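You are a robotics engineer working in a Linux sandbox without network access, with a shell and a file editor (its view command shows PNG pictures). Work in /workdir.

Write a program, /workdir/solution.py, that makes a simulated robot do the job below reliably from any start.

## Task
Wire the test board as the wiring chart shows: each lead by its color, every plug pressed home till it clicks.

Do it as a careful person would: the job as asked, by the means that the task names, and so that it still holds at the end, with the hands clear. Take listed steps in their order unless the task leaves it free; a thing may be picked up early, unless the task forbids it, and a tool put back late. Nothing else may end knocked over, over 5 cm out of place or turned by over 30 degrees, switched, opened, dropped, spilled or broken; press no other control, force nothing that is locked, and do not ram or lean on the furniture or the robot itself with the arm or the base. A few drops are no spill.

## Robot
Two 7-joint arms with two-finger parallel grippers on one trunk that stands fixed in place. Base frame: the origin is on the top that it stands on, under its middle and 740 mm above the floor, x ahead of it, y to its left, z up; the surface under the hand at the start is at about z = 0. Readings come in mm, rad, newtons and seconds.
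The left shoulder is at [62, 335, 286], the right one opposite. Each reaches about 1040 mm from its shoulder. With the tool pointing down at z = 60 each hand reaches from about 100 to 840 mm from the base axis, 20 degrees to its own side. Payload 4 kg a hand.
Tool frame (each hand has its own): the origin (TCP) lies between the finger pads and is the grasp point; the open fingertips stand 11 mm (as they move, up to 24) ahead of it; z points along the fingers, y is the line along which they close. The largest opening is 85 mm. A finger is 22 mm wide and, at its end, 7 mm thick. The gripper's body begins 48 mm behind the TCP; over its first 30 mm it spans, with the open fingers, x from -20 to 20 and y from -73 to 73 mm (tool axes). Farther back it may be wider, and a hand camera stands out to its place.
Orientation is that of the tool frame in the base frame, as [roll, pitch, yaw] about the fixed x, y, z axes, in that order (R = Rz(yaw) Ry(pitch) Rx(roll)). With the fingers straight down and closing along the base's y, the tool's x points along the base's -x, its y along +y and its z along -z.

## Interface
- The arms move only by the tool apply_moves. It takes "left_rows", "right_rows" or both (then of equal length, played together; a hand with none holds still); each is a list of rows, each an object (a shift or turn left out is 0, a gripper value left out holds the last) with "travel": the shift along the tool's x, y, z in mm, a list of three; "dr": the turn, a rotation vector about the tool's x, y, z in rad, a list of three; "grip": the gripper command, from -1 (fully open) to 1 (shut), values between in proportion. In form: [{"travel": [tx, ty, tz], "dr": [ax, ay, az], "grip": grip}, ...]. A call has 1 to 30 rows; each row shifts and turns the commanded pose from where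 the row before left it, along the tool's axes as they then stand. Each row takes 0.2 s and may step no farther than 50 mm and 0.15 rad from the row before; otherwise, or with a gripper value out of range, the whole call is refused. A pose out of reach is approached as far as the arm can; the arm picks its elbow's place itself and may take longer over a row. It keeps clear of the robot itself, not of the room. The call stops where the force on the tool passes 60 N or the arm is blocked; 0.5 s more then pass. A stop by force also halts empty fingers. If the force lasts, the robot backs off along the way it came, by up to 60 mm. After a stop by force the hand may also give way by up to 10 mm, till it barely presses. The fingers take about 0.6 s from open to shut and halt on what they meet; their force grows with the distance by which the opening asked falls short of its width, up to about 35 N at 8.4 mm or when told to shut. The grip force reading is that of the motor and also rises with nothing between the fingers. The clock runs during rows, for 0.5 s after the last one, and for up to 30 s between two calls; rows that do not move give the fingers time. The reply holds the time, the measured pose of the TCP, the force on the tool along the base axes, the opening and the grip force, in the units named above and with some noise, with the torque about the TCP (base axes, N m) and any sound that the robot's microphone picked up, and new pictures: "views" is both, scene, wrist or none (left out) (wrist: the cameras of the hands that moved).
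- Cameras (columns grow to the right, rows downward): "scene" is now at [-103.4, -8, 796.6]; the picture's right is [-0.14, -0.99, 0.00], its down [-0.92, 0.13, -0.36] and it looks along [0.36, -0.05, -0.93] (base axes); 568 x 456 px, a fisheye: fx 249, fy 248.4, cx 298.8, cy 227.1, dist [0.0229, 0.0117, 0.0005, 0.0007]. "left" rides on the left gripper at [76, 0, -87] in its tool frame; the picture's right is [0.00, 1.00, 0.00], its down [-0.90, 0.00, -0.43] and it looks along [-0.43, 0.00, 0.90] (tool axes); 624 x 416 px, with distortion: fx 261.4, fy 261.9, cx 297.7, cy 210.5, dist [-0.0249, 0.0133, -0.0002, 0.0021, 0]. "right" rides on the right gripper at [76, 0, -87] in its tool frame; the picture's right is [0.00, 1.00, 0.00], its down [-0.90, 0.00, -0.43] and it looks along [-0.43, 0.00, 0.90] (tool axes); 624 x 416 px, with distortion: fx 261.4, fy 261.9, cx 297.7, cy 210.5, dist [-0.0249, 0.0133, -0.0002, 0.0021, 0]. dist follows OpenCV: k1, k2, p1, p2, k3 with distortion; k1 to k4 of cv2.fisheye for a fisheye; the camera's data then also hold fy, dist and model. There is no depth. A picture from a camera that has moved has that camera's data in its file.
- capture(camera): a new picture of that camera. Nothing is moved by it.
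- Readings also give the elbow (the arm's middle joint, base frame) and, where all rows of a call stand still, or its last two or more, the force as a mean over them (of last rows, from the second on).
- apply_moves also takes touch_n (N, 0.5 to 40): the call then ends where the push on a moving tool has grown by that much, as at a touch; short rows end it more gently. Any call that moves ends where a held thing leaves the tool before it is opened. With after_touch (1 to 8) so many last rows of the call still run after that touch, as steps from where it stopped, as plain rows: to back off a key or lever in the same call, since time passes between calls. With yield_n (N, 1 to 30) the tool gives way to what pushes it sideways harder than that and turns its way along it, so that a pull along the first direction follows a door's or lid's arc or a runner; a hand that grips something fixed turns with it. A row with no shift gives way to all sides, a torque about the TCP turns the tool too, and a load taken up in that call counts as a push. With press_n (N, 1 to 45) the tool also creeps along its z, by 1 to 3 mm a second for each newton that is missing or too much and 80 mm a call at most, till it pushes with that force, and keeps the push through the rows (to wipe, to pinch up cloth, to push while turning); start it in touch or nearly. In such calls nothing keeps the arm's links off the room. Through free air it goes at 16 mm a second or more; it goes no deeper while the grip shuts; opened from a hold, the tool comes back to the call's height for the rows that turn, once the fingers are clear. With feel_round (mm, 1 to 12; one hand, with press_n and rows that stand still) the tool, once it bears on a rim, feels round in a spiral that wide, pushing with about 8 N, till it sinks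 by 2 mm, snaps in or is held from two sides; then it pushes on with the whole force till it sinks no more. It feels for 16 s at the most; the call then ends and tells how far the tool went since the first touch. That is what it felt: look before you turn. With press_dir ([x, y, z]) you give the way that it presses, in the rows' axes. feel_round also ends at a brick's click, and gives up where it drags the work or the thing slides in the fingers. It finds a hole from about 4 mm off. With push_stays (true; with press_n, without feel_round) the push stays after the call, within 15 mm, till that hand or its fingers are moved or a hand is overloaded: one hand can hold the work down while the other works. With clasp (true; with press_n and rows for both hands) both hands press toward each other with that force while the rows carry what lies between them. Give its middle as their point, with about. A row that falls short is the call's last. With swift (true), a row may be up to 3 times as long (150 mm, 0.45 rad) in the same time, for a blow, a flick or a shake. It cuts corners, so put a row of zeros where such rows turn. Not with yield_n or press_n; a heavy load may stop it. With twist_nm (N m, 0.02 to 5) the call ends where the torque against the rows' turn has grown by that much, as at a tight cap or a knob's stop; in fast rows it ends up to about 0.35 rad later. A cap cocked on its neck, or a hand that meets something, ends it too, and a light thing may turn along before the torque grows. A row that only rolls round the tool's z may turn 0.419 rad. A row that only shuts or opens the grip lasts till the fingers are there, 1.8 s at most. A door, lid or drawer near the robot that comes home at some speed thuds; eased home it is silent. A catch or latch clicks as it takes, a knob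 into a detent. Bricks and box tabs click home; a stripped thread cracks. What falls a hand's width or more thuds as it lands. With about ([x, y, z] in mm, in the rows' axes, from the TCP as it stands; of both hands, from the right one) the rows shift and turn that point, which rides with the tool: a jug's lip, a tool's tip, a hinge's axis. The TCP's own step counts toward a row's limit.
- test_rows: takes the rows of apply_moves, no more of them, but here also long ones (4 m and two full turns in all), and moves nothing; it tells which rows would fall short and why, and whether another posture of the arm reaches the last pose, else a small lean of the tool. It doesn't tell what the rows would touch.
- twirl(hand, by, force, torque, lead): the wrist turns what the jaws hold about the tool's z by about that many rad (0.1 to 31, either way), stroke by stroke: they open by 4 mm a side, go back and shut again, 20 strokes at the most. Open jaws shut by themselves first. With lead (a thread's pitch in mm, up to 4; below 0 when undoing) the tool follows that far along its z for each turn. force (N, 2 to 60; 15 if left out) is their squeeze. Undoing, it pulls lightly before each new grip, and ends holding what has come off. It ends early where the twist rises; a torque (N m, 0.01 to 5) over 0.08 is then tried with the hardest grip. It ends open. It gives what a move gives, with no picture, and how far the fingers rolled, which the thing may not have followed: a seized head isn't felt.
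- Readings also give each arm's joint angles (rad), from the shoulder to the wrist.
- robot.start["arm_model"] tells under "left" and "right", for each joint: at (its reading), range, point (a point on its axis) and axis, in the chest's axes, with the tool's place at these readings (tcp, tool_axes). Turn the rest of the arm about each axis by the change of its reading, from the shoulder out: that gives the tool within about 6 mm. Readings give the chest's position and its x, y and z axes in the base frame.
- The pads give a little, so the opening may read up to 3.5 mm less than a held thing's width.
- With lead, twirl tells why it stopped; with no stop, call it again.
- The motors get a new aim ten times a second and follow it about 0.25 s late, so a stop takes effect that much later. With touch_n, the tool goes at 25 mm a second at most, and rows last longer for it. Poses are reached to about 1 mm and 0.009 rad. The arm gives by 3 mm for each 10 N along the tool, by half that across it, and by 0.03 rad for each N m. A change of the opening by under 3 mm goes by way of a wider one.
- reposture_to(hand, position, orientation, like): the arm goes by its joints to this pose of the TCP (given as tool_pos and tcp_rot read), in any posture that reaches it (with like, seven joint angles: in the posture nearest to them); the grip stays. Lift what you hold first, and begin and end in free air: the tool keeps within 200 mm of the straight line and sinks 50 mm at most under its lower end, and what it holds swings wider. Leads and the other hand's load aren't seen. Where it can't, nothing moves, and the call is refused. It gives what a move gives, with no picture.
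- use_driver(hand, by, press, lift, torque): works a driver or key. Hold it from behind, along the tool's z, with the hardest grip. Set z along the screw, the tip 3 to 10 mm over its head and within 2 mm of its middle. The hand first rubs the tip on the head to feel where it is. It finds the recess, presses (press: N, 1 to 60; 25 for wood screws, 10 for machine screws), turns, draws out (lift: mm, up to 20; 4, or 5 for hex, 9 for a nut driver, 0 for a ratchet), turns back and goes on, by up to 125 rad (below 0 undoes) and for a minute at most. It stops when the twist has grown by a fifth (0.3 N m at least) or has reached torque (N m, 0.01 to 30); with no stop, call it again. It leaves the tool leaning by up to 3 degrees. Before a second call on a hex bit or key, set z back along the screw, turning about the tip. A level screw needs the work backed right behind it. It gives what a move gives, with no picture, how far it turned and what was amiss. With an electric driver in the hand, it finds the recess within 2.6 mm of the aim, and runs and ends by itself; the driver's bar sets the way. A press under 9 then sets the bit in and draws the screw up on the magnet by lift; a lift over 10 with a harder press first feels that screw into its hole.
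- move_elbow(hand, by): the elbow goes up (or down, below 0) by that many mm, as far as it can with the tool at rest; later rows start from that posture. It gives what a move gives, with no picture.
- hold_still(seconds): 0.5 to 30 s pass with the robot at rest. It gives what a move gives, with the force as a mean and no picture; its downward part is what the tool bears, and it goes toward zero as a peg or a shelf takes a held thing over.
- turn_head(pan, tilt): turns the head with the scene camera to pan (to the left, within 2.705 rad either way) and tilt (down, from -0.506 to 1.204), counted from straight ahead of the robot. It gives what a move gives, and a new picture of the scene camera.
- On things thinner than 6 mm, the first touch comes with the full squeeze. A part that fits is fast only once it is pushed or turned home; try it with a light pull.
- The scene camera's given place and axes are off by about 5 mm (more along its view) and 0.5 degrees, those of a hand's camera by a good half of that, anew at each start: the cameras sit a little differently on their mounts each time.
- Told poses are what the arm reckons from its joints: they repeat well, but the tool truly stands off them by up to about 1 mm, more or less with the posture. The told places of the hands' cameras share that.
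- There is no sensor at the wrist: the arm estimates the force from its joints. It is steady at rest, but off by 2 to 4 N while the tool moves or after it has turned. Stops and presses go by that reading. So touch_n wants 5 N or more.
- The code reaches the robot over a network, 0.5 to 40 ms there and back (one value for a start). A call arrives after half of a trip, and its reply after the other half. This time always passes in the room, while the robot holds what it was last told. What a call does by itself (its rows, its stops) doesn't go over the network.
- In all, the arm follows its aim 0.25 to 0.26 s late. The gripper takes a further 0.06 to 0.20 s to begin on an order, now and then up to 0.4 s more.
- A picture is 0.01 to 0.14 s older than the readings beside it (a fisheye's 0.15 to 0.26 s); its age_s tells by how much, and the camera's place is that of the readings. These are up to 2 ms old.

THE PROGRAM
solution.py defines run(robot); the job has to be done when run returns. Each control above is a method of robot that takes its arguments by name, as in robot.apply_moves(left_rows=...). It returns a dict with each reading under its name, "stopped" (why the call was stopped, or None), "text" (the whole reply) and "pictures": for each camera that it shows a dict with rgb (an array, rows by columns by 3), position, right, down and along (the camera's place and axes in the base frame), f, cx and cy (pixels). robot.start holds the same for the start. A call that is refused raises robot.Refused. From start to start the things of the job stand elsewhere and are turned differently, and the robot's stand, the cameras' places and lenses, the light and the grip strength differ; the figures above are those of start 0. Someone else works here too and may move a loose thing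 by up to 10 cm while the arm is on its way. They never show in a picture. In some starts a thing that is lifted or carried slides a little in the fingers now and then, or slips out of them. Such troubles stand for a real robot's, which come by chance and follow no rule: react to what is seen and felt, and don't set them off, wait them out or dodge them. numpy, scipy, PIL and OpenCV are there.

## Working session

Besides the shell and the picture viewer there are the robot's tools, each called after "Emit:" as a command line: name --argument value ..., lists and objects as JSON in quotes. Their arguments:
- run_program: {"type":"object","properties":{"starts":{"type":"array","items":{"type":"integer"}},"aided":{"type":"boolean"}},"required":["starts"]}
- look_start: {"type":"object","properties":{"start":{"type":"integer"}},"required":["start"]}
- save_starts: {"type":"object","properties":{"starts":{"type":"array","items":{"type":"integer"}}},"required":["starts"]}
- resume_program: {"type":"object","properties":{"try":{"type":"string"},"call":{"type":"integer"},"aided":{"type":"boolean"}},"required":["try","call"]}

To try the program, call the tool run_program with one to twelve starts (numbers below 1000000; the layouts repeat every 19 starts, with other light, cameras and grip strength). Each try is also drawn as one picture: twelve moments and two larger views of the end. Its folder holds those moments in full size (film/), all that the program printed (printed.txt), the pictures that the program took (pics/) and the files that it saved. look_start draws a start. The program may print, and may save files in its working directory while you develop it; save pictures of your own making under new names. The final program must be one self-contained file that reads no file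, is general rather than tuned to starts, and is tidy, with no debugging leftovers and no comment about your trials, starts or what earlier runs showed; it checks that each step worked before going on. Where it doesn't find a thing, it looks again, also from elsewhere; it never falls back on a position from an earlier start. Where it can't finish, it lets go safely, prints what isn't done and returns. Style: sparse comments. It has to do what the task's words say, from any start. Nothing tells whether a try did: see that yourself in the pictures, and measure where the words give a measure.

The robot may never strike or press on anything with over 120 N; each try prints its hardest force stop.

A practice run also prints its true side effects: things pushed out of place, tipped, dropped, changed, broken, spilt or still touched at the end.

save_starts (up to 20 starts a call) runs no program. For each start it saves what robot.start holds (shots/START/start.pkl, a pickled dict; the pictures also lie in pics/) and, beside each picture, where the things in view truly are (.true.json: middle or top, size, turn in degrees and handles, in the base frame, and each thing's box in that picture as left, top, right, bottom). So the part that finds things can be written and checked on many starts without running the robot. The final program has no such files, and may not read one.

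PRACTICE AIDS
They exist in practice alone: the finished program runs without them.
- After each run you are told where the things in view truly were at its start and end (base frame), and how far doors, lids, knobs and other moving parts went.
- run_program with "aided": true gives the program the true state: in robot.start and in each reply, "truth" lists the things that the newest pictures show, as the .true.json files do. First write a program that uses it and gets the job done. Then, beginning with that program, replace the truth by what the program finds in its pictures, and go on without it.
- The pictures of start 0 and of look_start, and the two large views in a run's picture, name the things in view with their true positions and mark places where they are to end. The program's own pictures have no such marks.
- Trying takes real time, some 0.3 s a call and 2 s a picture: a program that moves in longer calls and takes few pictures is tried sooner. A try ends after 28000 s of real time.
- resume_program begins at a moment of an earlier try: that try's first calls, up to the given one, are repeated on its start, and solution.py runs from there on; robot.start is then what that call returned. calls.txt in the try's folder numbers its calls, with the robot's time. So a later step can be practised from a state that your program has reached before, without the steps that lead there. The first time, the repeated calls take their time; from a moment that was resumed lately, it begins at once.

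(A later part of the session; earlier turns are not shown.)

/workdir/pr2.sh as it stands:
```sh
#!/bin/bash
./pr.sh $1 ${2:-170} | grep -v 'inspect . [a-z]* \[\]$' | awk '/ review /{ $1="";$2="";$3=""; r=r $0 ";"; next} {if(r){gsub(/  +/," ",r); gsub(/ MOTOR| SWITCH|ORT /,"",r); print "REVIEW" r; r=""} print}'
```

```bash
cd /workdir && cat src/a_head.py src/e_arm.py
```

```text
"""Wires the test board as its chart shows. Lengths are in mm, angles in degrees unless said otherwise."""
from contextlib import suppress
from itertools import product

import cv2
import numpy as np
from PIL import Image, ImageDraw, ImageFont
from scipy import ndimage
from scipy.optimize import least_squares, linear_sum_assignment
from scipy.sparse.csgraph import dijkstra
from scipy.spatial.transform import Rotation

X, Y, Z = np.eye(3)
DOWN = np.diag([-1.0, 1.0, -1.0])
SIDE = {"left": 1, "right": -1}
PILLARS = [((60, y, 0), (60, y, 286), 55) for y in (-330, 330)]  # the arms' feet: two ends and a radius

# The board's parts, from its middle: x away from the robot, y to the left, z above the table.
BOARD_SIZE = np.array([220.0, 410.0, 12.0])
SOCKETS = {
    "PORT 1": (-58, 60, 42), "PORT 2": (-58, 29, 42), "PORT 3": (-58, -2, 42), "PORT 4": (-58, -33, 42),
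    "PORT 5": (-5, 60, 42), "PORT 6": (-5, 29, 42), "PORT 7": (-5, -2, 42), "PORT 8": (-5, -33, 42),
    "POWER": (-36, -64, 42), "BATTERY": (72, -38, 44), "BUMP SWITCH": (60, -150, 38),
    "LEFT MOTOR": (-45, 137, 45), "RIGHT MOTOR": (-45, -163, 45), "INTAKE MOTOR": (60, 137, 45),
}
PORTS, DEVICES = list(SOCKETS)[:9], list(SOCKETS)[9:]
ROUND_SOCKETS = ("POWER", "BATTERY")
SOCKET_MOUTH = np.array([9.2, 13.2])
LABELS, LABEL_SIZE = [(x, y) for x in (-81, 24) for y in (-150, 150)], np.array([15.0, 78.0])
HOUSINGS = [  # middle, size, height of the top; the last one is the bump switch with its button
    ((-36, 0), (94, 158), 42), ((72, 0), (44, 110), 44), ((-45, 149), (36, 60), 45),
    ((-45, -151), (36, 60), 45), ((60, 149), (36, 60), 45), ((66, -150), (48, 50), 38),
]

# The chart, from the middle of its lower edge: y to the left, z up its face.
CHART_SIZE, CHART_LEAN, CHART_FOOT = np.array([420.0, 300.0]), 30, 195
CHART_ROWS = 226.0 - 49 * np.arange(5)
CHART_ICON = (38, -80)
COLOURS = ("red", "yellow", "green", "blue", "white")

# A plug's frame: the origin in the middle of its body, x toward its tip, y across its width.
BODY = np.array([12.0, 8.0, 7.0])
BLADE = np.array([6.0, 6.0, 4.0])
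PIN = np.array([4.5, 2.5, 2.5])
ROUND_LEAD = "red"

ALONG_TOOL = np.array([[0, 0, 1.0], [0, -1, 0], [1, 0, 0]])
LEAD_LENGTH = 420.0

GRASP_HOVER, SOCKET_HOVER, LOOP_HEIGHT = 55.0, 80.0, 285.0
SHUT = 1.5  # the opening of an idle hand, so that no cable gets between its fingers


def turn(axis, degrees):
    return Rotation.from_rotvec(np.multiply.outer(np.radians(degrees), axis)).as_matrix()


def rotvec(matrix):
    return Rotation.from_matrix(matrix).as_rotvec()


def spin(vector):
    return Rotation.from_rotvec(vector).as_matrix()


def norm(v):
    return np.linalg.norm(v, axis=-1)


def unit(v):
    return v / np.maximum(norm(v), 1e-9)[..., None]


def heading(v):
    return np.degrees(np.arctan2(v[1], v[0]))


def leaning(yaw, lean):
    """Tool axes with the wrist leaning toward the given heading and the camera on the other side."""
    return turn(Z, yaw) @ turn(Y, lean) @ DOWN


class Pose:
    def __init__(self, p, R=np.eye(3)):
        self.p, self.R = np.array(p, float), np.array(R, float)

    def __call__(self, points):
        return np.asarray(points, float) @ self.R.T + self.p

    def __matmul__(self, other):
        return Pose(self(other.p), self.R @ other.R)

    def local(self, points):
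        return (np.asarray(points, float) - self.p) @ self.R

    def inverse(self):
        return Pose(-self.p @ self.R, self.R.T)

    def shifted(self, by):
        return Pose(self.p + by, self.R)

    def nudged(self, step):
        return self @ Pose(step[:3], spin(step[3:6]))

    def toward(self, other, share):
        return Pose(self.p + share * (other.p - self.p), self.R @ spin(share * rotvec(self.R.T @ other.R)))

    def gap(self, other):
        return norm(other.p - self.p), np.degrees(norm(rotvec(self.R.T @ other.R)))


class Trouble(Exception):
    """A step that didn't work."""


class Lost(Exception):
    """A plug has left the fingers, or isn't to be found."""


FAULTS = (Trouble, Lost, ValueError, IndexError, cv2.error)  # the last three: nothing usable in a picture


# ---------------------------------------------------------------- moving

class Link:
    """Passes calls to the robot and keeps its latest readings and all that it has heard."""

    def __init__(self, robot):
        self.robot, self.readings, self.sounds = robot, dict(robot.start), ""

    def call(self, control, **arguments):
        try:
            reply = getattr(self.robot, control)(**arguments)
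        except self.robot.Refused as refusal:
            raise Trouble(f"{control} was refused: {refusal}") from None
        self.readings.update(reply)
        self.sounds += f" {reply.get('heard', '')}"
        return reply

    def heard(self, sound):
        return self.sounds.count(sound)


class Arm:
    SWIVELS = np.arange(-60, 76, 7.5)
    WEIGHTS = np.array([1.0, 1.0, 0.6, 0.8, 0.5, 0.6, 0.8])
    SIGHT = unit(np.array([-0.22, 0.0, 1.0]))

    def __init__(self, link, room, hand):
        self.link, self.room, self.hand, self.side = link, room, hand, SIDE[hand]
        self.linkage = Linkage(link.robot.start, hand)
        self.aim = self.pose
        self.eye = self.pose.local(link.robot.start["pictures"][hand]["position"])
        self.gains, self.mount = white_balance(link.robot.start["pictures"][hand]), np.zeros(6)
        self.rest = self.rods()  # where this arm waits while the other one moves
        self.board = self.other = None
        self.hold = self.tether = None  # the plug in the fingers, and where the other end of its lead is
        self.busy = False  # from opening the fingers for a lead until they have let go of it

    def reading(self, name):
        return np.array(self.link.readings[f"{self.hand}_{name}"], float)

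    @property
    def pose(self):
        return Pose(self.reading("tool_pos"), Rotation.from_euler("xyz", self.reading("tcp_rot")).as_matrix())

    @property
    def q(self):
        return self.reading("joint angles")

    @property
    def gap(self):
        return float(np.clip(self.reading("finger_gap"), 0, 85))

    def rods(self):
        points = self.linkage.forward(self.q[None])[0][0]
        return [(points[1], points[3], 58), (points[3], points[5], 58), (points[5], points[7], 80)]

    def command(self, control, **arguments):
        reply = self.link.call(control, **arguments)
        if self.hold and self.gap < 8:
            self.aim, self.hold = self.pose, None
            raise Lost("the plug slipped out of the fingers")
        return reply

    def slide(self, *goals, gap=None, step=30.0, wait=0, **options):
        """Moves in straight lines."""
        stops = [self.aim]
        for goal in goals or [self.aim]:
            start = stops[-1]
            far, angle = start.gap(goal)
            count = int(np.clip(np.ceil(max(far / step, angle / 6)), 1, (30 - wait) // max(len(goals), 1)))
            stops += [start.toward(goal, (k + 1) / count) for k in range(count)]
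        stops += stops[-1:] * wait
        rows = [{"travel": a.local(b.p).round(5).tolist(), "dr": rotvec(a.R.T @ b.R).round(7).tolist()}
                for a, b in zip(stops, stops[1:])]
        if gap is not None:
            rows[0]["grip"] = float(1 - gap / 42.5)
        reply = self.command("apply_moves", **{f"{self.hand}_rows": rows}, **options)
        cut_short = reply["stopped"] or "out of reach" in reply["text"] or "press_n" in options
        self.aim = self.pose if cut_short else stops[-1]
        return reply

    def reach(self, *goals, **options):
        reply = self.slide(*goals, **options)
        far, angle = self.pose.gap(goals[-1])
        if far > 6 or angle > 3:
            raise Trouble(f"the {self.hand} hand fell {far:.0f} mm short ({reply['stopped'] or 'out of reach'})")
        return reply

    def lower(self, goal, tolerance):
        """Goes down gently, once more with a narrower opening if a finger lands on something, and eases off what it touches."""
        touched = self.slide(goal, step=5, touch_n=10)["stopped"]
        if self.pose.gap(goal)[0] > tolerance:
            self.slide(self.aim.shifted(3 * Z))
            self.slide(gap=min(self.gap, 19.5), wait=2)
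            touched = self.slide(goal, step=3, touch_n=10)["stopped"]
            debug("narrowed", self, self.pose.p - goal.p)
        if self.pose.gap(goal)[0] > tolerance:
            raise Trouble("the fingers met something above the plug")
        if touched:
            self.slide(self.aim.shifted(0.7 * Z))

    def look(self, reply=None):
        reply = reply or self.slide(views="wrist")
        view = View(reply["pictures"][self.hand], self.gains, self.mount)
        for low, high in hand_boxes(self.gap):
            view.hide(self.pose(box_skin(low, high, 200)))
        for rod in self.other.rods() + PILLARS:
            view.hide_rod(*rod)
        return view

    def clearances(self, q):
        """For each posture: how far the hand is from things, the arm from things and the robot, the hand above leads."""
        points, _, R = self.linkage.forward(q)
        centres, radii = hand_spheres(self.gap)
        keep = (radii > 0) | (np.arange(len(radii)) % 5 == 0)
        tips = np.concatenate([box_skin(*box, 200) for box in hand_boxes(self.gap)] + [[(8, 0, 42)]])
        centres, radii = np.r_[centres[keep], tips], np.r_[radii[keep], np.zeros(len(tips))]
        hand = points[:, 7:] + centres @ R.transpose(0, 2, 1)
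        return np.stack([(self.room.distance(hand) - radii).min(1),
                         np.minimum(self.limb_clearance(q), (self.robot_distance(hand) - radii).min(1)),
                         (self.room.headroom(hand) - radii).min(1)], 1)

    def robot_distance(self, points):
        return np.min([trunk_distance(points)] + [rod_distance(points, a, b) - r for a, b, r in self.other.rest], 0)

    def limb_clearance(self, q):
        limbs = self.linkage.spheres(q)[:, 2:]
        return np.minimum(self.room.distance(limbs), self.robot_distance(limbs)).min(1) - 52

    def postures(self, *poses):
        """Postures for the first pose from which the others are reached in straight lines, and how awkward each is."""
        first, good, slack = None, True, np.inf
        for pose in poses:
            q, exists = self.linkage.postures(pose, self.SWIVELS)
            first = q if first is None else first
            slack = np.minimum(slack, self.linkage.slack(q))
            good = good & exists & (slack > 0.05) & (abs(q - first).max(1) < 1.2) & (q[:, 5] > 0.2) & (q[:, 1] > 0.08)
            if good.any():
                good[good] = self.limb_clearance(q[good]) > 22
            if not good.any():
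                break
        strain = ((self.SWIVELS - 12) / 70) ** 2 + 3 * np.maximum(0.25 - slack, 0)
        return first[good], strain[good]

    def hand_clearance(self, pose, gap):
        centres, radii = hand_spheres(gap)
        centres = pose(centres)
        near = np.min([self.room.distance(centres), centres[:, 2], self.robot_distance(centres) - 12], 0)
        return (near - radii).min()

    def leeway(self, pose, gap):
        return min(self.hand_clearance(pose, gap), self.room.distance(pose(finger_points(gap))).min())

    def winding(self, pose):
        """A cost for having the cable, which leaves the fingers on the side away from the camera, run round the hand."""
        facing = unit(-pose.R[:2, 0]) @ unit((self.tether - pose.p)[:2])
        return max(0, np.degrees(np.arccos(np.clip(facing, -1, 1))) - 80) ** 2 / 1400

    def effort(self, a, b):
        return norm((np.asarray(a)[..., None, :] - b) * self.WEIGHTS)

    def detours(self, ends):
        """Postures by way of which the arm might get from one posture to another."""
        a, b, middle = (self.linkage.pose(q) for q in (*ends, ends.mean(0)))
        stops = [self.postures(Pose((*p[:2], max(a.p[2], b.p[2]) + rise), R))[0][::3]
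                 for rise in (40, 100, 200) for p, R in ((a.p, a.R), (b.p, b.R), ((a.p + b.p) / 2, middle.R))]
        scatter = np.random.default_rng(0).normal(size=(300, 7)) * np.tile((0.15, 0.3, 0.6), 100)[:, None]
        return np.concatenate(stops + [np.linspace(*ends, 300) + scatter])

    def route(self, goal, tethered):
        """Postures to pass through, or None."""
        ends = np.array([self.q, goal])
        needed = np.minimum(self.clearances(ends).min(0) - 3, (25, 20, 0))

        def allowed(q):
            good = (self.linkage.slack(q) > 0.02) & (self.clearances(q) >= needed).all(1)
            if tethered:
                stretch = norm(self.linkage.forward(np.r_[ends, q])[0][:, 7] - self.tether)
                good &= stretch[2:] < max(stretch[:2].max() + 15, 250)
            return good

        def free(a, b):
            path = np.linspace(a, b, int(self.effort(a, b)[0] / 0.07) + 7)[1:-1]
            return allowed(path[4::5]).all() and allowed(path).all()

        if free(*ends):
            return [goal]
        stops = self.detours(ends)
        stops = np.r_[ends, stops[allowed(stops)]]
        costs = 0.4 + self.effort(stops, stops) ** 1.3
        for _ in range(300):
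            onward, way = dijkstra(costs, indices=1, return_predecessors=True)[1], [0]
            if onward[0] < 0:
                break
            while way[-1] != 1:
                way.append(onward[way[-1]])
            blocked = [(a, b) for a, b in zip(way, way[1:]) if not free(stops[a], stops[b])]
            if not blocked:
                return list(stops[way[1:]])
            for a, b in blocked:
                alike = np.outer(*np.exp(-self.effort(stops[[a, b]], stops) ** 2 / 0.3))
                costs += 0.3 * (alike + alike.T)
                costs[a, b] = costs[b, a] = np.inf
        return None

    def travel(self, goal, postures=None, tethered=False):
        """Moves through free air, by the joints, to the cheapest of the postures that has a route."""
        options, costs = postures or self.postures(goal)
        problem = "no way is free"
        for k in np.argsort(self.effort(self.q, options) + costs)[:4]:
            try:
                stops = self.route(options[k], tethered)
                for stop in stops or []:
                    count = int(self.effort(self.q[:6].tolist() + [stop[6]], stop)[0] / 0.9) + 1
                    for q in np.linspace(self.q, stop, count + 1)[1:]:
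                        self.swing(q, goal if np.allclose(q, options[k]) else self.linkage.pose(q))
                if stops:
                    return
            except Trouble as trouble:
                problem = trouble
        raise Trouble(f"the {self.hand} hand can't get to {goal.p.round()}: {problem}")

    def swing(self, q, pose):
        reply = self.command("reposture_to", hand=self.hand, position=pose.p.tolist(), like=q.tolist(),
                             orientation=Rotation.from_matrix(pose.R).as_euler("xyz").tolist())
        arrived = not reply["stopped"] and self.pose.gap(pose)[0] < 8
        self.aim = pose if arrived else self.pose
        if not arrived:
            raise Trouble(reply["stopped"] or "it fell short")

    def viewpoint(self, target, distance, yaw, lean):
        R = leaning(yaw, lean)
        return Pose(target - R @ (distance * self.SIGHT + self.eye), R)

    def look_from(self, wishes):
        """Takes a picture from the best of these poses, each with a cost, that is easy to get to."""
        options = []
        for cost, goal in sorted(wishes, key=lambda wish: wish[0]):
            if len(options) > 2 and cost > min(option[0] for option in options):
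                break
            ahead = goal([(0, 0, 0), (0, 0, -300)])[:, 0].min() > 20
            if ahead and self.room.headroom(goal(finger_points(self.gap))).min() > 0 and self.hand_clearance(goal, self.gap) > 20:
                postures = self.postures(goal)
                if len(postures[0]):
                    options.append((cost + 0.6 * (self.effort(self.q, postures[0]) + postures[1]).min(), goal, postures))
        for _, goal, postures in sorted(options, key=lambda option: option[0])[:3]:
            with suppress(Trouble):
                self.travel(goal, postures)
                return self.look()
        raise Trouble(f"the {self.hand} camera can't get a view")

    def look_along(self, target, distance, yaw, lean):
        return self.look_from([(farther / 40 + abs(swing) / 25 + abs(tip) / 12,
                                self.viewpoint(np.asarray(target, float), distance + farther, yaw + swing, lean + tip))
                               for farther in (0, 50, 120) for swing in range(-160, 181, 20) for tip in (0, 12, -12, 24)])

    def look_at(self, target, distance, earlier=(), leans=(-12, 12, 36)):
        """Looks down at a point, from another direction than the earlier views did."""
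        wishes = []
        for farther, yaw, lean in product((0, 50, 120), range(0, 360, 20), leans):
            goal = self.viewpoint(target, distance + farther, yaw, lean)
            back = unit(goal(self.eye) - target)
            sameness = max([0] + [1 - norm(back - unit(view.pose.p - target)) / 0.7 for view in earlier]) ** 2
            sight = target + np.outer(np.arange(20, distance, 12), back)
            hidden = np.minimum(self.room.distance(sight), trunk_distance(sight)).min() < 12
            wishes.append((farther / 60 + 4 * sameness + 3 * hidden, goal))
        return self.look_from(wishes)

    def rise(self, height, step=14, **options):
        """Goes straight up, as far as there is room; tells why it stopped early."""
        for z in np.arange(height, self.aim.p[2] + 5, -15):
            goal = Pose((*self.aim.p[:2], z), self.aim.R)
            if len(self.postures(goal)[0]) and self.hand_clearance(goal, self.gap) > 0:
                return self.slide(goal, step=step, **options)["stopped"]
        return None

    def lift(self, height, pull=14):
        """Slowly raises what the fingers hold, and puts it back if that takes more than a light pull."""
        start = self.aim
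        if self.rise(height, step=5, touch_n=pull):
            self.hold = None
            self.slide(start, step=5, touch_n=pull)
            raise Trouble("it is caught on something")

    def open(self, gap):
        self.busy = True
        self.slide(gap=gap, wait=1)

    def park(self):
        """Waits at its own side, with the elbow out of the other arm's way."""
        goal = Pose((200, 630 * self.side, 320), leaning(125 * self.side, 0))
        if self.pose.gap(goal)[0] > 10:
            options, costs = self.postures(goal)
            elbows = self.linkage.forward(options)[0][:, 3]
            self.travel(goal, (options, costs + abs(elbows[:, 0] - 20) / 25))
        self.rest = self.rods()
```

```bash
cd /workdir && cat src/d_plug.py src/f_plan.py
```

```text
# ---------------------------------------------------------------- plugs

def hue_match(rgb, colour):
    r, g, b = np.moveaxis(np.log(rgb + 20), -1, 0)
    if colour == "red":
        return (r - g - abs(g - b)) / 0.55
    if colour == "yellow":
        return (g - b - 1.5 * abs(r - g)) / 0.46
    if colour == "green":
        return np.minimum(0.7 * (g - r), g - b) / 0.27
    return (b - g - 0.6 * abs(g - r)) / 0.29


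def matte(view, colour, scale):
    """About 1 where a lead of that colour shows and 0 elsewhere; scale is in pixels for each mm."""
    if colour != "white":
        return np.float32(np.clip(hue_match(view.rgb, colour) - 0.15, 0, 1.1) / 0.85)
    blue = view.rgb[..., 2]
    usual = np.median(blue[view.open > 0])
    speckle = 255 * (np.indices(blue.shape).sum(0) % 2)
    ground = cv2.medianBlur(np.uint8(np.where((view.open > 0) & (blue > 0.55 * usual), blue, speckle)), 2 * int(45 * min(scale, 2)) + 1)
    ground = np.clip(ground, 0.7 * usual, 1.6 * usual) + 20
    light = (np.log((blue + 20) / ground) - 0.04) / np.clip(np.log(260 / ground), 0.15, 0.38)
    vivid = np.ptp(view.rgb, axis=2) / (view.rgb.max(2) + 20)
    return np.float32(np.clip(light, 0, 1.3)) * ramp(vivid, 0.33, 0.22)


def plug_edges():
    """Points on the body's edges with each edge's direction and the normals of its two faces."""
    rows = []
    for along, one, two in ((X, Y, Z), (Y, X, Z), (Z, X, Y)):
        for a in (one, -one):
            for b in (two, -two):
                shares = (-0.75, -0.25, 0.25, 0.75) if along[0] else (-0.65, 0.65)
                rows += [((a + b + share * along) * BODY, along, a, b) for share in shares]
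    return np.moveaxis(np.array(rows), 1, 0)


def plug_contour(eye, places, turns, colour, edges=plug_edges()):
    """The outline of plugs in their own frame: points, tangents, outward directions and weights.
    Of a white plug only the upper face stands out from the table."""
    points, tangents, a, b = edges
    eyes = np.einsum("ni,nij->nj", eye - places, turns)
    sight = unit(eyes[:, None] - points)
    across = np.cross(tangents, sight)
    if colour == "white":
        top = np.eye(3)[abs(turns[:, 2]).argmax(1)] * turns[:, 2]
        shows_a, shows_b, weights = top @ a.T > 0, top @ b.T > 0, 1 - a[:, 0]
    else:
        shows_a, shows_b, weights = (sight * a).sum(-1) > 0, (sight * b).sum(-1) > 0, 1
    weights = weights * norm(across) * (shows_a != shows_b)
    outward = unit(across) * np.sign((across * np.where(shows_a[..., None], b, a)).sum(-1))[..., None]
    rounding = 1.3 * (abs(outward).sum(-1, keepdims=True) - 1)
    depth, radius = np.repeat([[-17.0, -19.5, -22.0, -27.0], [3.4, 3.0, 2.6, 2.0]], 2, 1)
    side = np.cross(X, unit(eyes))[:, None] * np.tile([1, -1], 4)[:, None]
    sleeve = depth[:, None] * X + radius[:, None] * unit(side)
    return (np.concatenate([points - rounding * outward, sleeve], 1), np.r_[tangents, [X] * 8],
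            np.concatenate([outward, unit(side)], 1), np.concatenate([weights, 0.8 * norm(side) ** 2], 1))


def plug_scores(view, image, colour, places, turns, margin):
    """How well plugs at these poses match a matte, and how much of each is in view."""
    points, _, outward, weights = plug_contour(view.pose.p, places, turns, colour)
    inner, outer = (view.project(places[:, None] + (points + d * outward) @ turns.transpose(0, 2, 1)) for d in (-margin, margin))
    seen = weights * (np.minimum(sample(view.open, inner), sample(view.open, outer)) > 0.99)
    contrast = np.minimum(sample(image, inner) - sample(image, outer), 0.8) / 0.8
    solid = np.minimum(sample(image, view.project(places)) / 0.5, 1)
    return solid * (seen * contrast).sum(1) / weights.sum(1), seen.sum(1) / weights.sum(1)


def fit_plug(views, mattes, colour, pose, prior, spans=(4, 3, 2, 1.5)):
    def misses(step):
        moved = pose.nudged(step)
        return np.concatenate([((view.project(moved(points)) - pixels) * normals).sum(1) * weights
                               for view, (points, pixels, normals, weights) in zip(views, steps)] + [prior(moved)])

    for span in spans:
        steps = []
        for view, image in zip(views, mattes):
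            (points,), tangents, (outward,), (weights,) = plug_contour(view.pose.p, pose.p[None], pose.R[None], colour)
            pixels, normals, clear = find_steps(view, image, pose(points), tangents @ pose.R.T, outward @ pose.R.T,
                                                np.clip(span * view.scale(pose.p), 1, 12))
            steps.append((points, pixels, normals, np.sqrt(weights) * ramp(clear, 0.06, 0.3)))
        pose = pose.nudged(least_squares(misses, np.zeros(6), loss="soft_l1", f_scale=0.7,
                                         x_scale=(1, 1, 1, 0.1, 0.1, 0.1), max_nfev=12).x)
    return pose


def rest_height(pose):
    up = abs(pose.R[2])
    return max(up @ BODY, up @ (23, 2.5, 3))


def lying(pose):
    """How unlike a plug that lies on one of its faces a pose is."""
    up, lowest = pose.R[2], pose.p[2] - rest_height(pose)
    return np.array([2 * min(lowest, 0), lowest / 12 + 2 * np.tanh(lowest / 3), 5 * up[0], 5 * up[1] * up[2]])


def trace_lead(views, mattes, plug, steps):
    """Follows the cable from a plug in steps of 6 mm: its points, and how clearly each shows."""
    ring = np.radians(np.arange(0, 360, 45))
    bends = np.concatenate([[(0, 0)]] + [bend * np.c_[np.cos(ring), np.sin(ring)] for bend in (0.13, 0.3, 0.6)])
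    paths, shows, totals = plug([[(-17, 0, 0), (-23, 0, 0)]]), np.zeros((1, 0)), np.zeros(1)
    for step in range(steps):
        along = unit(paths[:, -1] - paths[:, -2])
        across = unit(np.cross(along, (0.01, 0.02, 1)))
        ways = unit(along[:, None] + bends @ np.stack([across, np.cross(along, across)], 1))
        points = paths[:, -1:] + 6 * ways
        ridges = []
        for view, image in zip(views, mattes):
            aside = 5 * unit(np.cross(ways, points - view.pose.p))
            middle, one, other = (sample(image, view.project(points + d)) for d in (0, aside, -aside))
            ridges.append(np.where(view.sees(points), ramp(middle - (one + other) / 2, 0, 0.6), 0.3))
        show = (np.min(ridges, 0) + np.mean(ridges, 0)) / 2
        total = (totals[:, None] + show - min(1 + step / 2, 2.5) * norm(bends) ** 2 + np.minimum(points[..., 2], 0)).ravel()
        order = np.argsort(-total)
        distinct = np.unique(np.round(points.reshape(-1, 3)[order] / 1.5), axis=0, return_index=True)[1]
        parent, bend = np.divmod(order[np.sort(distinct)[:40]], len(bends))
        paths = np.concatenate([paths[parent], points[parent, bend][:, None]], 1)
        shows, totals = np.c_[shows[parent], show[parent, bend]], total[parent * len(bends) + bend]
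    return paths[0, 2:], shows[0]


def find_plugs(views, colour, allowed):
    """Poses of the plugs of one colour that the last view shows where allowed(points) holds, the clearest first."""
    def scores(places, turns, margin):
        score, seen = np.array([plug_scores(v, m, colour, places, turns, margin) for v, m in zip(views, mattes)]).sum(0)
        return score / np.maximum(seen, 0.6 + 0.2 * len(views))

    mattes = [matte(view, colour, view.focal[0] / view.pose.p[2]) for view in views]
    view, heights = views[-1], (7, 12, 19, 27, 35, 43, 51, 60)
    pixels = np.moveaxis(np.indices(view.open.shape)[::-1], 0, -1)
    thick = ndimage.distance_transform_edt(mattes[-1] * view.open > 0.35)
    pixels, thick = pixels[thick > 2], thick[thick > 2]
    if not len(pixels):
        return []
    ground = view.at_height(pixels, BODY[2])
    thick = thick * view.pose.local(ground)[:, 2] / view.focal[0]
    order = [k for k in np.argsort(-thick) if 4.5 < thick[k] < 18]
    seeds = pixels[order][np.unique(np.round(ground[order, :2] / 4), axis=0, return_index=True)[1]]
    places = np.concatenate([view.at_height(seeds, z) for z in heights]) if len(seeds) else np.zeros((0, 3))
    places = places[allowed(places)]
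    for other, image in zip(views, mattes):
        places = places[~other.sees(places) | (sample(cv2.blur(image, (3, 3)), other.project(places)) > 0.35)]
    if not len(places):
        return []
    turns = np.r_[turn(Z, np.arange(0, 360, 15.0)), turn(Z, np.arange(0, 360, 24.0)) @ turn(Y, 50)]
    table = np.array([scores(places, np.broadcast_to(R, (len(places), 3, 3)), 3.0) for R in turns]) - places[:, 2] / 600
    table += np.outer(turns[:, 2, 0], np.where(places[:, 2] > 15, 0.06, 1))
    found, left = [], table.max(0)
    for _ in range(8):
        k = left.argmax()
        if left[k] < 0.25:
            break
        for R in turns[table[:, k].argmax()] @ turn(Z, [0, 180]):
            pose = fit_plug(views, mattes, colour, Pose(places[k], R), lying)
            cable = trace_lead(views, mattes, pose, 6)[1].mean()
            doubt = max(pose.p[2] - 30, 0) / 200 + (0.2 if colour == "white" else 0.05) * pose.R[2, 0] ** 2
            found.append((scores(pose.p[None], pose.R[None], 1.8)[0] * (0.5 + 0.5 * ramp(cable, 0.1, 0.6)) - doubt, pose))
        left[norm(np.cross(places - places[k], unit(places[k] - view.pose.p))) < 9] = 0
    plugs = []
    for score, pose in sorted(found, key=lambda f: -f[0]):
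        sight = unit(pose.p - view.pose.p)
        if score > 0.25 and allowed(pose.p[None])[0] and all(norm(np.cross(pose.p - other.p, sight)) > 13 for _, other in plugs):
            plugs.append((score, pose))
    return plugs


def standing_plug(views, colour, board, name):
    """How clearly a plug of this colour stands in a socket, and how much better it matches there raised than pressed home."""
    mattes = [matte(view, colour, view.scale(board(SOCKETS[name]))) for view in views]
    yaws = (0, 30, 60, 90, 120, 150) if name in ROUND_SOCKETS else (0,)
    x, y, proud, yaw = np.array(list(product((-1.5, 0, 1.5), (-1.5, 0, 1.5), range(-2, 11), yaws))).T
    places, turns = board(SOCKETS[name] + np.c_[x, y, BODY[0] + proud]), board.R @ turn(Z, yaw) @ turn(Y, 90)
    score, seen = np.sum([plug_scores(v, m, colour, places, turns, 1.8) for v, m in zip(views, mattes)], 0)
    score = score / np.maximum(seen, 1)
    return score.max(), score[proud > 3].max() - score[proud < 3].max()


class End:
    """A lead's loose end as some views show it: the plug, its cable and the other leads round it."""
    OWN = 16

    def __init__(self, views, colour, plug):
        self.views, self.colour, self.plug = views, colour, plug
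        self.mattes = {c: [matte(view, c, view.scale(plug.p)) for view in views] for c in COLOURS}
        cable, shows = trace_lead(views, self.mattes[colour], plug, 30)
        self.cable = cable[np.cumsum(shows < 0.4) < 6]
        self.own = [np.zeros_like(view.open) for view in views]
        for view, own in zip(views, self.own):
            for low, high in (((-13.5, -9.3, -8.3), (13.5, 9.3, 8.3)), ((-30, -4, -4), (0, 4, 4)), ((0, -8, -6), (26, 8, 6))):
                cv2.fillConvexPoly(own, cv2.convexHull(np.int32(view.project(plug(box_skin(low, high, 99))).round())), 1)
            line = np.int32(view.project(np.r_[plug([(-23, 0, 0)]), self.cable[:self.OWN]]).round())
            cv2.polylines(own, [line], False, 1, int(min(8 * view.scale(plug.p), 30)) + 1)
            own[:] = cv2.dilate(own, disc(1))

    def cover(self, points):
        """How surely points lie in a lead, other than in this end."""
        votes, seen = [], []
        for k, (view, own) in enumerate(zip(self.views, self.own)):
            pixels, sees = view.project(points), view.sees(points)
            behind = sample(own, pixels) > 0.5
            shows = np.array([sample(self.mattes[c][k], pixels) > 0.5 for c in COLOURS])
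            votes.append(np.where(sees, np.where(behind, 0.4, shows), 1))
            seen.append(sees & ~behind)
        return np.min(votes, 0).max(0) * np.any(seen, 0)

    def crowding(self, tool, gaps):
        """A cost for leads that lie where the fingers are at these openings; a cable flat on the ground counts less."""
        fingers = tool(np.concatenate([finger_points(gap) for gap in gaps]))
        fingers = np.r_[fingers, fingers + 3 * Z]
        return 2.2 * np.log1p(self.cover(fingers) @ np.where(fingers[:, 2] > self.plug.p[2], 1, 0.4) / 20)

    def overlying(self):
        """The colours of the leads that lie across this one."""
        path = np.r_[self.plug([(-12, 0, 0), (-18, 0, 0), (-23, 0, 0)]), self.cable]
        points, counts = np.linspace(path[:-1], path[1:], 4, endpoint=False), dict.fromkeys(COLOURS, 0)
        for k, view in enumerate(self.views):
            aside = unit(np.cross(np.diff(path, axis=0), path[1:] - view.pose.p))
            own = np.max([sample(self.mattes[self.colour][k], view.project(points + d * aside)) for d in range(-2, 3)], 0)
            gaps = points[(own < 0.4) & view.sees(points)]
            for colour in COLOURS if len(gaps) else ():
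                counts[colour] += min((sample(self.mattes[colour][k], view.project(gaps)) > 0.6).sum(), 2)
        return {colour for colour, count in counts.items() if count > 2}

    def follow(self, view):
        """Finds the plug again in a closer view; True if it shows there."""
        def score(pose):
            (match,), (seen,) = plug_scores(view, image, self.colour, pose.p[None], pose.R[None], 1.8)
            return match / max(seen, 0.7)

        def level(pose):
            return np.r_[lying(pose), pose.p[2] - old.p[2]]

        old, image = self.plug, matte(view, self.colour, view.scale(self.plug.p))
        best = fit_plug(self.views + [view], self.mattes[self.colour] + [image], self.colour, old, lying)
        if score(best) < 0.9:
            x, y, yaw = np.mgrid[-21:22:3, -21:22:3, -40:41:10].reshape(3, -1)
            places, turns = old.p + np.outer(x, X) + np.outer(y, Y), turn(Z, yaw) @ old.R
            k = (plug_scores(view, image, self.colour, places, turns, 3.0)[0] - np.hypot(x, y) / 150).argmax()
            moved = fit_plug([view], [image], self.colour, Pose(places[k], turns[k]), level)
            best = moved if score(moved) > max(score(best) + 0.08, 0.68) else best
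        debug("follow", None, best.p - old.p, score(best))
        if score(best) > 0.45:
            self.plug = best
        return self.plug is best


# ---------------------------------------------------------------- planning a plug's way

class Hold:
    """A plug between the fingers: its middle in the tool frame, its slant from the tool's z, and which way it is gripped."""
    STRAIGHT, ASKEW = 7.0, 21.0

    def __init__(self, colour, middle, slant, wide=True):
        self.colour, self.middle, self.slant, self.wide = colour, middle, slant, wide
        self.pose = Pose(middle, turn(Y, slant) @ ALONG_TOOL)
        sides = [0, 1, 2] if wide else [0, 2, 1]
        self.body, self.prong = BODY[sides], PIN if colour == ROUND_LEAD else BLADE[sides]
        self.tip = self.pose((BODY[0] + 2 * self.prong[0]) * X)

    def swivelled(self, slant):
        side = self.pose(box_skin(-self.body * (1, 0, 1), self.body * (1, 0, 1), 1))
        pivot = np.average(side, 0, 1e-6 + ((abs(side[:, 0]) < 11) & (side[:, 2] < finger_reach(16))))
        return Hold(self.colour, pivot + turn(Y, slant - self.slant) @ (self.middle - pivot), slant, self.wide)

    def straightened(self):
        return self.swivelled(self.STRAIGHT)

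    def upright_at(self, point, yaw):
        R = leaning(yaw, -self.slant)
        return Pose(point - R @ self.tip, R)

    def measured(self, view, tool, trust):
        """The hold that best fits the plug's edges in the hand's own picture; trust draws it toward this one."""
        down, across = (cv2.Sobel(np.log(view.rgb + 15), cv2.CV_32F, *way, ksize=1) for way in ((0, 1), (1, 0)))
        out = np.cross(Y, unit((self.middle - tool.local(view.pose.p)) * (1, 0, 1)))
        dx, dz, slants = np.mgrid[-12:12.1:0.4, -6:6.1:1.5, -30:86:2.5].reshape(3, -1)
        middles, turns = self.middle + np.outer(dx, X) + np.outer(dz, Z), turn(Y, slants) @ ALONG_TOOL

        def shown(image, x, z, beyond, ys):
            return sample(image, view.project(tool((middles + turns @ (x, 0, z) + beyond * out)[:, None] + np.outer(ys, Y))))

        def edge(*where, slope=down):
            steep = norm(shown(slope, *where))
            return 0.1 + (steep / (steep + 0.25)).mean(1)

        length, half, thick = self.body - 1.3
        if self.colour == ROUND_LEAD:
            tip, stem = edge(18.5, 0, 1.9, (0,)), edge(17, 0, 0, (-2.5, 2.5), slope=across)
        else:
            _, y, z = self.prong - (0, 0.5, 1)
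            tip, stem = edge(24, z, 0, (-1.5, 0, 1.5)), edge(21, z, -1, (-y, y), slope=across)
        front, ridge = edge(length, thick, 0.2, (-5, -2, 2, 5)), edge(-length, thick, -0.5, (-5, 5))
        sides, collar = (0.7 - half, half - 0.7), edge(-23, 2.3, -0.4, (0,))
        back = np.where(slants < 50, edge(-length, -thick, -1.8, sides), edge(-length, thick, -2, sides))
        sleeve = np.max([edge(x, 5.9 + 0.15 * x, -1.1, (0,)) for x in range(-20, -13, 2)], 0)
        face = np.max([edge(x, self.body[2], -1, (0,)) for x in range(-8, 5, 2)], 0)
        beside_cable = shown(matte(view, self.colour, 2), -27, 0, -1, (-3.2, 3.2)).mean(1) * (self.colour != "white")
        fit = np.log(front * back * collar * (tip * stem * ridge) ** 0.4) - 0.8 * sleeve - face - 2 * beside_cable
        k = (fit - (dx / 8) ** 2 - (dz / 4) ** 2 - trust * np.hypot(1, (slants - self.slant) / 15)).argmax()
        return Hold(self.colour, middles[k], slants[k], self.wide)


def grasp(plug, colour, lean, height, roll=0):
    """The tool's pose on a plug, leaning over its cable with the fingertips that high above its underside, and the hold."""
    pitch = np.clip(np.degrees(np.arcsin(plug.R[2, 0])), -50, 0 if plug.p[2] < 13 else 30)
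    frame = Pose(plug.p, turn(Z, heading(plug.R[:, 0])) @ turn(Y, -pitch) @ turn(X, roll))
    if frame.p[2] < rest_height(frame) + 5:
        frame.p[2] = rest_height(frame)
    R = leaning(180, lean)
    tool = Pose(np.array([-15 + 0.28 * lean, 0, height - BODY[2]]) - R @ (-11, 0, finger_reach(16)), R)
    return frame @ tool, Hold(colour, tool.inverse().p, 90 - lean)


def insertions(arm, name, hold, yaws=None):
    """Ways to stand a held plug in a socket: the yaw, and the postures above it with their costs."""
    turns = range(0, 360, 30) if name in ROUND_SOCKETS else (0, 180) if hold.wide else (90, 270)
    socket, ways = arm.board(SOCKETS[name]), []
    for yaw in yaws or heading(arm.board.R[:, 0]) + np.array(turns):
        home = hold.upright_at(socket - 2 * hold.prong[0] * Z, yaw)
        leeway = arm.leeway(home, 22)
        options, costs = arm.postures(arm.room.above(home, SOCKET_HOVER), home)
        if name in ROUND_SOCKETS:  # the cable should drop beside the housing, not curl up on top of it
            costs = costs + max(0, 28 - arm.room.distance(socket + 45 * turn(Z, [yaw])[..., 0])[0]) / 6
        if leeway > -0.5 and len(options):
            ways.append((yaw, options, costs + max(0, 6 - leeway) ** 2 / 8 + arm.winding(home)))
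    return ways


def usual_insertions(arm, name, colour):
    return insertions(arm, name, grasp(Pose((0, 0, 0)), colour, 46, 1)[1].straightened())


def stations(arm, hold):
    """Ways to straighten a plug: its prong rests against a housing while the hand turns round it.
    Gives the poses of that turn, the step back from the housing and a cost."""
    stages = [hold.swivelled(slant) for slant in np.linspace(hold.slant, Hold.STRAIGHT, 5)]
    for middle, size, top in HOUSINGS[:-1]:
        for point, outward in zip(*outline(middle, np.array(size, float), top, 25, 16)):
            point, back, arc = arm.board(point), 7 * arm.board.R @ outward, []
            for stage in stages:
                R = leaning(heading(back), max(32 - stage.slant, -24))
                arc.append(Pose(point - R @ (stage.tip + stage.prong[2] * stage.pose.R[:, 2]), R))
            fingers = arc[0](finger_points(16)) - point
            depth = np.min(fingers[fingers @ unit(back) < 1, 2] - 3, initial=12)
            arc = [pose.shifted(-depth * Z) for pose in arc]
            body = np.r_[arc[0](hold.pose(box_skin(-BODY, BODY, 8))), arc[0](finger_points(16)), arc[-1](finger_points(16))]
            ends = [pose.shifted(by) for pose in (arc[0], arc[-1]) for by in (0, back)]
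            if depth > 4 and arm.room.distance(body + back).min() > 2.5 and min(arm.hand_clearance(end, 16) for end in ends) > 8:
                crowding = sum(max(0, 1 - norm(arm.room.socket(name) - point) / 110) for name in arm.room.seated)
                yield arc, back, 2 * crowding + arm.winding(arc[0])


def chain(arm, postures, ways):
    """For each posture, the cost of going on to the cheapest of these insertions."""
    return np.min([(arm.effort(postures, options) + costs).min(-1) for _, options, costs in ways], 0)


def brushing(tool, cable):
    """How far the hand pushes a cable down on its way to this pose."""
    centres, radii = hand_spheres(32)
    apart = cable[:, None] - tool(centres)
    under = (radii + 7) ** 2 - norm(apart[..., :2]) ** 2
    return np.max((apart[..., 2] + np.sqrt(abs(under)))[under > 0], initial=0)


def plan_grasp(arm, end, name, best_lean):
    """The cheapest way to take a plug for a socket: its cost, style, opening and postures."""
    onward, plans = usual_insertions(arm, name, end.colour), []
    for lean, height in product((54, 46, 38, 30, 22), (1.3, 5)) if onward else ():
        tool, _ = grasp(end.plug, end.colour, lean, height)
        hover = arm.room.above(tool, GRASP_HOVER)
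        options, costs = arm.postures(hover, tool)
        for gap in (32, 26, 22) if len(options) else ():
            leeway = arm.leeway(tool, gap)
            if leeway < 0.5 or arm.hand_clearance(hover, gap) < 8:
                continue
            centres, radii = hand_spheres(gap)
            clutter = (arm.room.clutter_distance(tool(centres)) - radii).min()
            cost = (abs(lean - best_lean) / 16 + (height > 2) + (32 - gap) ** 2 / 110 + max(0, 5 - leeway) / 4
                    + np.clip(4 - clutter, 0, 8) / 6 + end.crowding(tool, (gap + 5, 18)) + brushing(tool, end.cable) / 20)
            ahead = costs + chain(arm, options, onward)
            plans.append((cost + (0.2 * arm.effort(arm.q, options) + ahead).min(), (lean, height), gap, (options, 3 * ahead)))
    return min(plans, key=lambda plan: plan[0], default=None)


def plan_tow(arm, end, tried):
    """The cheapest way to pinch a plug in a tight place, or its cable: the cost, pose, opening and postures."""
    cable, plans = np.r_[end.plug([(-23, 0, 0)]), end.cable[:End.OWN]], []
    spots = [(end.plug.p + 9 * Z, end.plug.R[:, 0], (30, 23), 0.5)]
    spots += [(cable[k], cable[k - 1] - cable[k + 1], (36, 24, 13), k / 6) for k in range(1, len(cable) - 2, 2)]
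    for (spot, along, gaps, cost), flip, lean in product(spots, (0, 180), (0, 20, -20, 40)):
        R = leaning(heading(-along) + flip, lean)
        deepest = Pose(spot - R @ (-8 * np.sign(lean), 0, finger_reach(10)) - min(14, spot[2] - 1) * Z, R)
        options, costs = arm.postures(arm.room.above(deepest, GRASP_HOVER), deepest)
        for narrower, gap in enumerate(gaps) if len(options) else ():
            for raised in np.arange(0, min(14, spot[2] - 1) + 0.1, 2):
                tool = deepest.shifted(raised * Z)
                if arm.leeway(tool, gap) > 0 and (leeway := arm.leeway(tool.shifted(5 * Z), gap)) > 1.5:
                    doubt = narrower / 2 + abs(lean - 5) / 30 + max(0, 4 - leeway) / 3 + brushing(tool, end.cable) / 20
                    doubt += 1.5 * end.crowding(tool, range(gap + 3, 0, -12)) + sum(3 * (norm(tool.p - place) < 10) for place in tried)
                    plans.append((cost + doubt + (0.2 * arm.effort(arm.q, options) + costs).min(), tool, gap, (options, costs)))
                    break
    return min(plans, key=lambda plan: plan[0], default=None)


def open_spots(room):
    """Places on the table, and how much room each has."""
    spots = Room.grid(BODY[2])[::5, ::5].reshape(-1, 3)
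    spots = spots[(spots[:, 0] > 120) & (norm(spots - room.board.p) < 440)]
    return spots, np.min([room.distance(spots), room.clutter_distance(spots) + 10, trunk_distance(spots) - 25], 0)


def resting_places(arm, carried, axes, cover, takers):
    """Poses, with their postures, that lay a plug where it is easy to take; carried is its pose in the tool frame."""
    room = arm.room
    spots, space = open_spots(room)
    spots = spots[(space > 45) & (norm(spots - arm.tether) < 250)]
    around = np.concatenate([radius * turn(Z, np.arange(0, 360, 8))[:, 0] for radius in (12, 22, 32)])
    effort = norm(spots - arm.pose(carried.p)) / 70 + np.minimum(cover(spots[:, None] * (1, 1, 0.4) + around).sum(1) / 2, 3)
    lowest = (np.r_[finger_points(16), carried(box_skin(-BODY, BODY + 10 * X, 99))] @ axes[2]).min()
    wishes = []
    for (spot, cost), yaw in product(zip(spots, effort), range(-150, 181, 30)):
        R = turn(Z, yaw) @ axes
        back = unit(-(R @ carried.R)[:2, 0])
        cost += abs(yaw) / 70 + 1 - back @ unit((arm.tether - spot)[:2])
        wishes.append((cost, spot, heading(-back), Pose((*(spot - R @ carried.p)[:2], 2 - lowest), R)))
    for _, spot, ahead, tool in sorted(wishes, key=lambda wish: wish[0])[:2000]:
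        grasps = [grasp(Pose(spot, turn(Z, ahead + off)), None, 42, 1.3)[0] for off in (0, -25, 25)]
        if all(arm.hand_clearance(pose, 32) > 6 for pose in grasps + [tool]):
            postures = arm.postures(room.above(tool, GRASP_HOVER), tool)
            if len(postures[0]) and any(all(len(hand.postures(pose)[0]) for pose in grasps) for hand in takers):
                yield tool, postures
```

```bash
cd /workdir && ls runs | tail -14 && d=$(ls -d runs/044_*91*) && ls $d | head && sed -n 503,522p $d/calls.txt | cut -c1-260; cat dbg.py | head -80
```

```text
042_start305
043_start406
044_start27
044_start309
044_start311
044_start312
044_start406
044_start409
044_start410
044_start42
044_start69
044_start77
044_start91
044_start94
calls.txt
film
film.png
log.pkl
pics
printed.txt
solution.py
503 972.2 s apply_moves
504 973.9 s apply_moves
505 974.8 s apply_moves
506 976.8 s apply_moves
507 978.5 s apply_moves
508 980.2 s apply_moves
509 980.9 s apply_moves
510 982.4 s apply_moves
511 983.6 s apply_moves
512 985.1 s apply_moves
513 986.2 s apply_moves
514 987.2 s apply_moves
515 988.7 s apply_moves
516 991.6 s apply_moves
517 992.9 s apply_moves
518 994.8 s reposture_to
519 995.5 s apply_moves
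520 1000.5 s reposture_to
521 1001.2 s apply_moves
522 1012.8 s reposture_to


import pickle,time,traceback
np.set_printoptions(precision=1,suppress=True,linewidth=200)
LOG=[]; SUM=[]
def _truth(job,colour,near):
    c=[t for t in job.link.readings.get('truth',[]) if t['name']==colour+' plug']
    return min(c,key=lambda t:norm(near-t['centre'])) if c else None
def debug(what,job,*a):
    if what=='follow': return print('(%s %.2f)'%a,end='')
    if what=='more': return np.random.rand()<0.25
    if what=='over' and not a[1]: return
    T=f"[{job.link.readings['clock']:.0f} #{NCALL[0]}]"
    def tag(**k): LOG[-1].update(tag=what,seated=dict(job.room.seated),**k)
    if what=='survey':
        print(T,job.wiring,[(x.board.p,x.mount) for x in job.arms]); print({c:np.round(v).tolist() for c,v in job.sightings.items()})
        tag(cal={x.hand:(x.board.p,x.board.R,x.mount) for x in job.arms},chart=(job.room.chart.p,job.room.chart.R),tall=job.room.tall,low=job.room.low)
    elif what=='inspect':
        arm,colour,plugs=a; tag(colour=colour,plugs=[(s,p.p,p.R) for s,p in plugs])
        print(T,'inspect',arm.hand[0],colour,[f'{s:.2f} {p.p} h{heading(-p.R[:,0]):.0f} {p.R[2]}' for s,p in plugs])
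    elif what=='plans':
        print(T,' plans',[f'{name} {arm.hand[0]} {p[0]:.1f} {p[1]} {p[2]} cr{l.crowding(grasp(l.plug,None,*p[1])[0],(p[2]+5,18)):.1f}/{len(l.cable)}' for _,p,l,arm,name in a[0]])
    elif what=='review':
        tag(); print(T,'review %s %.2f %.3f'%a)
    elif what=='hover':
        arm,colour,p,s=a; t=_truth(job,colour,p.p); tag(colour=colour,plugs=[(s,p.p,p.R)])
        print(T,f' hover {s:.2f} {p.p} h{heading(-p.R[:,0]):.0f} {p.R[2]}',t and (t['centre'],t['yaw']+90,t['tilt']))
    elif what=='held':
        arm=a[0]; h=arm.hold
        t=_truth(job,h.colour,arm.pose.p); P=arm.pose@h.pose
        tag(hold=(h.colour,h.middle,h.slant,h.wide))
        print(T,f' held gap {arm.gap:.1f} {h.middle} {h.slant:.1f} tilt {np.degrees(np.arccos(-P.R[2,0])):.0f}',*a[1:],'true' if t else '',*((arm.pose.local(t['centre']),t['tilt'],t['yaw']) if t else ()))
    elif what=='station':
        arm,P=a; print(T,' station',arm.board.local(P.p),round(heading(-P.R[:,0])),f'w{arm.winding(P):.1f}')
    elif what=='pivot':
        arm,r=a; print('   ',arm.reading('wrist_force'),arm.reading('grip_force'),f'lag {r:.1f}',end='')
    elif what=='push':
        arm,home,r=a; print(T,'  push',(arm.pose(arm.hold.tip)-home(arm.hold.tip))@turn(Z,heading(home.R[:,0])),arm.reading('wrist_force'),r.get('heard'),(r['stopped'] or '').split(':')[-1][:30])
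    elif what=='seated':
        a[0].look(); tag(); print(T,'SEATED',list(job.room.seated.items())[-1])
    elif what=='end':
        next(job.overviews()); tag(); SUM.extend([len(job.room.seated),job.proud,*(job.link.heard(s) for s in ('snap','pop','thud'))]); print(T,'END',len(job.room.seated),'cpu',round(time.process_time()),job.link.sounds.split())
    else: print(T,what,*a)
NCALL=[0]
_call=Link.call
def call(self,c,**a):
    r=_call(self,c,**a); NCALL[0]+=1
    if r.get('pictures'): LOG.append(dict(r,tag='',n=NCALL[0]))
    if (r['stopped'] and not {'touch_n','press_n'}&set(a)) or 'leant' in r['text'] or 'out of reach' in r['text'] or r.get('heard') not in (None,'snap'):
        print(f"!! [{r['clock']:.0f} #{NCALL[0]}]",c,r['stopped'],r.get('heard'),[l[:200] for l in r['text'].split('\n') if 'leant' in l or 'reach' in l])
    return r
Link.call=call
_run=run
def run(robot):
    try: _run(robot)
    except Exception: traceback.print_exc(file=__import__('sys').stdout)
    pickle.dump((dict(robot.start),LOG),open('log.pkl','wb'))
    print('-'*3100); print(SUM)
```

```bash
cd /workdir && cat hd.py | head -50; cat sm.sh; cat t32.py; cat t38.py | head -30
```

```text
from lg import *
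from data import mkview,toolpose,hand
from sol import *
np.set_printoptions(precision=1,suppress=True,linewidth=200)
def calof(log): return [r for r in log if 'cal' in r][0]['cal']
def tplug(r,c,near):
    c=[t for t in r.get('truth',[]) if t['name']==c+' plug']
    return min(c,key=lambda t:norm(np.array(t['centre'])-near)) if c else None
def helds(runs):
    for run in runs:
        st,log=L(run); cal=calof(log)
        for r in log:
            if r['tag']=='held':
                h=hand(r); T=toolpose(r,h); t=tplug(r,r['hold'][0],T.p)
                if t is None or norm(T.local(t['centre']))>45: continue
                lean=np.degrees(np.arctan2(T.R[2,0],-T.R[2,2]))
                yield run,r,mkview(r,cal[h][2]),T,T.local(t['centre']),t['tilt'],lean
import os
def setup(run):
    st,log=L(run); e=[r for r in log if 'cal' in r][0]; cal=e['cal']
    if run.startswith('012'):
        f=f'v/cal_{run}.pkl'
        if not os.path.exists(f):
            for h in SIDE:
                rs=[r for r in log if hand(r)==h][4:8]
                b,m,_=calibrate([mkview(r) for r in rs],[toolpose(r,h) for r in rs],rs[0][h+'_finger_gap'],Pose(*cal[h][:2]).shifted((0,0,-cal[h][0][2]))); cal[h]=(b.p,b.R,m)
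            pickle.dump(cal,open(f,'wb'))
        e['cal']=cal=pickle.load(open(f,'rb'))
    class Rb: start=st
    job=Job(Rb); room=job.room
    for a in job.arms: a.board=Pose(*cal[a.hand][:2]); a.mount=cal[a.hand][2]
    room.board=job.left.board.toward(job.right.board,.5); room.chart=Pose(*e['chart']); room.wall=room.chart.p[0]+CHART_FOOT; room.tall,room.low=e['tall'],e['low']
    job.wiring=dict(red=('BATTERY','POWER'),yellow=('LEFT MOTOR','PORT 2'),green=('RIGHT MOTOR','PORT 3'),blue=('INTAKE MOTOR','PORT 5'),white=('BUMP SWITCH','PORT 8'))
    def V(r,wb=True): return mkview(r,cal[hand(r)][2],gains=getattr(job,hand(r)).gains if wb else np.ones(3))
    return job,log,V
def at(job,log,n):
    r=[r for r in log if r['n']<=n][-1]; job.link.readings.update(r)
    s=[x for x in log if x['n']<=n and 'seated' in x]; job.room.seated=dict(s[-1]['seated'])
    for a in job.arms: a.aim=a.pose
    return r
#!/bin/bash
p=$1; shift
for s in "$@"; do echo "== $s"; ./pr2.sh ${p}_start$s | grep -v '^---\| light \| held \| push \|station\| hover \|inspect\| plans \|REVIEW\|^{\|PORT 2.), \|All leads\|END\|had to be moved' | sed 's/^([^)]*)//; s/^\[[0-9]* #/[#/; s/\([0-9]\)\.[0-9]* /\1 /g; s/\.0\([],]\)/\1/g; s/np.float64//g' | awk '/SEATED/{gsub(/[^A-Za-z0-9 ]/,""); printf "%s%s ", substr($3,1,2), ($3=="PORT"?$4:""); next} / tow /{printf "%s ", $0; next} /pinched/{printf "pinched %s ", $NF; next} {print}' | uniq -c | sed 's/^ *1 //' | cut -c1-200 | head -${N:-40}; echo; done
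from hd import *
import glob
for run in sorted(glob.glob('runs/'+sys.argv[1]+'*')):
    run=run[5:]; st,log=L(run); cal=calof(log); B=Pose(*cal['left'][:2]); H={}
    for r in log:
        for t in r.get('truth',[]):
            if t['name'].endswith(' plug') and abs(t['tilt'])<25:
                for name,at in SOCKETS.items():
                    d=B.local(t['centre'])-at
                    if norm(d[:2])<6 and d[2]<22:
                        h=H.setdefault(name,[]); v=(int(t['centre'][2]-at[2]-12),int(t['tilt']))
                        if not h or h[-1][1][0]!=v[0]: h.append((r['n'],v))
    print(run[9:],' | '.join(n[:2]+n[-1]+' '+' '.join(f'{v[0]}/{v[1]}' +(f'@{k}' if i else '') for i,(k,v) in enumerate(h)) for n,h in H.items() if n in ROUND_SOCKETS or max(v[0] for _,v in h)>-1))
import glob,re,sys
from collections import Counter
C=Counter()
for f in sorted(glob.glob(f'runs/{sys.argv[1]}_*/printed.txt')):
    P=[]
    for l in open(f):
        if ' light ' in l: w=l.split(); P.append([f'{w[1][:-1]} L{float(w[3]):.0f}{"F" if w[4]=="True" else ""} y{w[5]}:'])
        if '  push' in l:
            a,b=[[float(x) for x in s.split()] for s in re.findall(r'\[([-\d. ]+)\]',l)[:2]]
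            P[-1].append(f'{a[2]:.1f}/{b[2]:.0f}'+'*'*('snap' in l)+'f'*('sank' in l))
        if 'SEATED' in l:
            k=[i for i,p in enumerate(P[-1]) if '*' in p][0]
            C[len(P),k,'red' in l]+=1
            if len(P)>1 or k>3 or ('311' in f and 'PORT 2' in l): print(f.split('/')[1][9:],l.split("'")[1],' | '.join(' '.join(p) for p in P))
            P=[]
print(sorted(C.items()))
```

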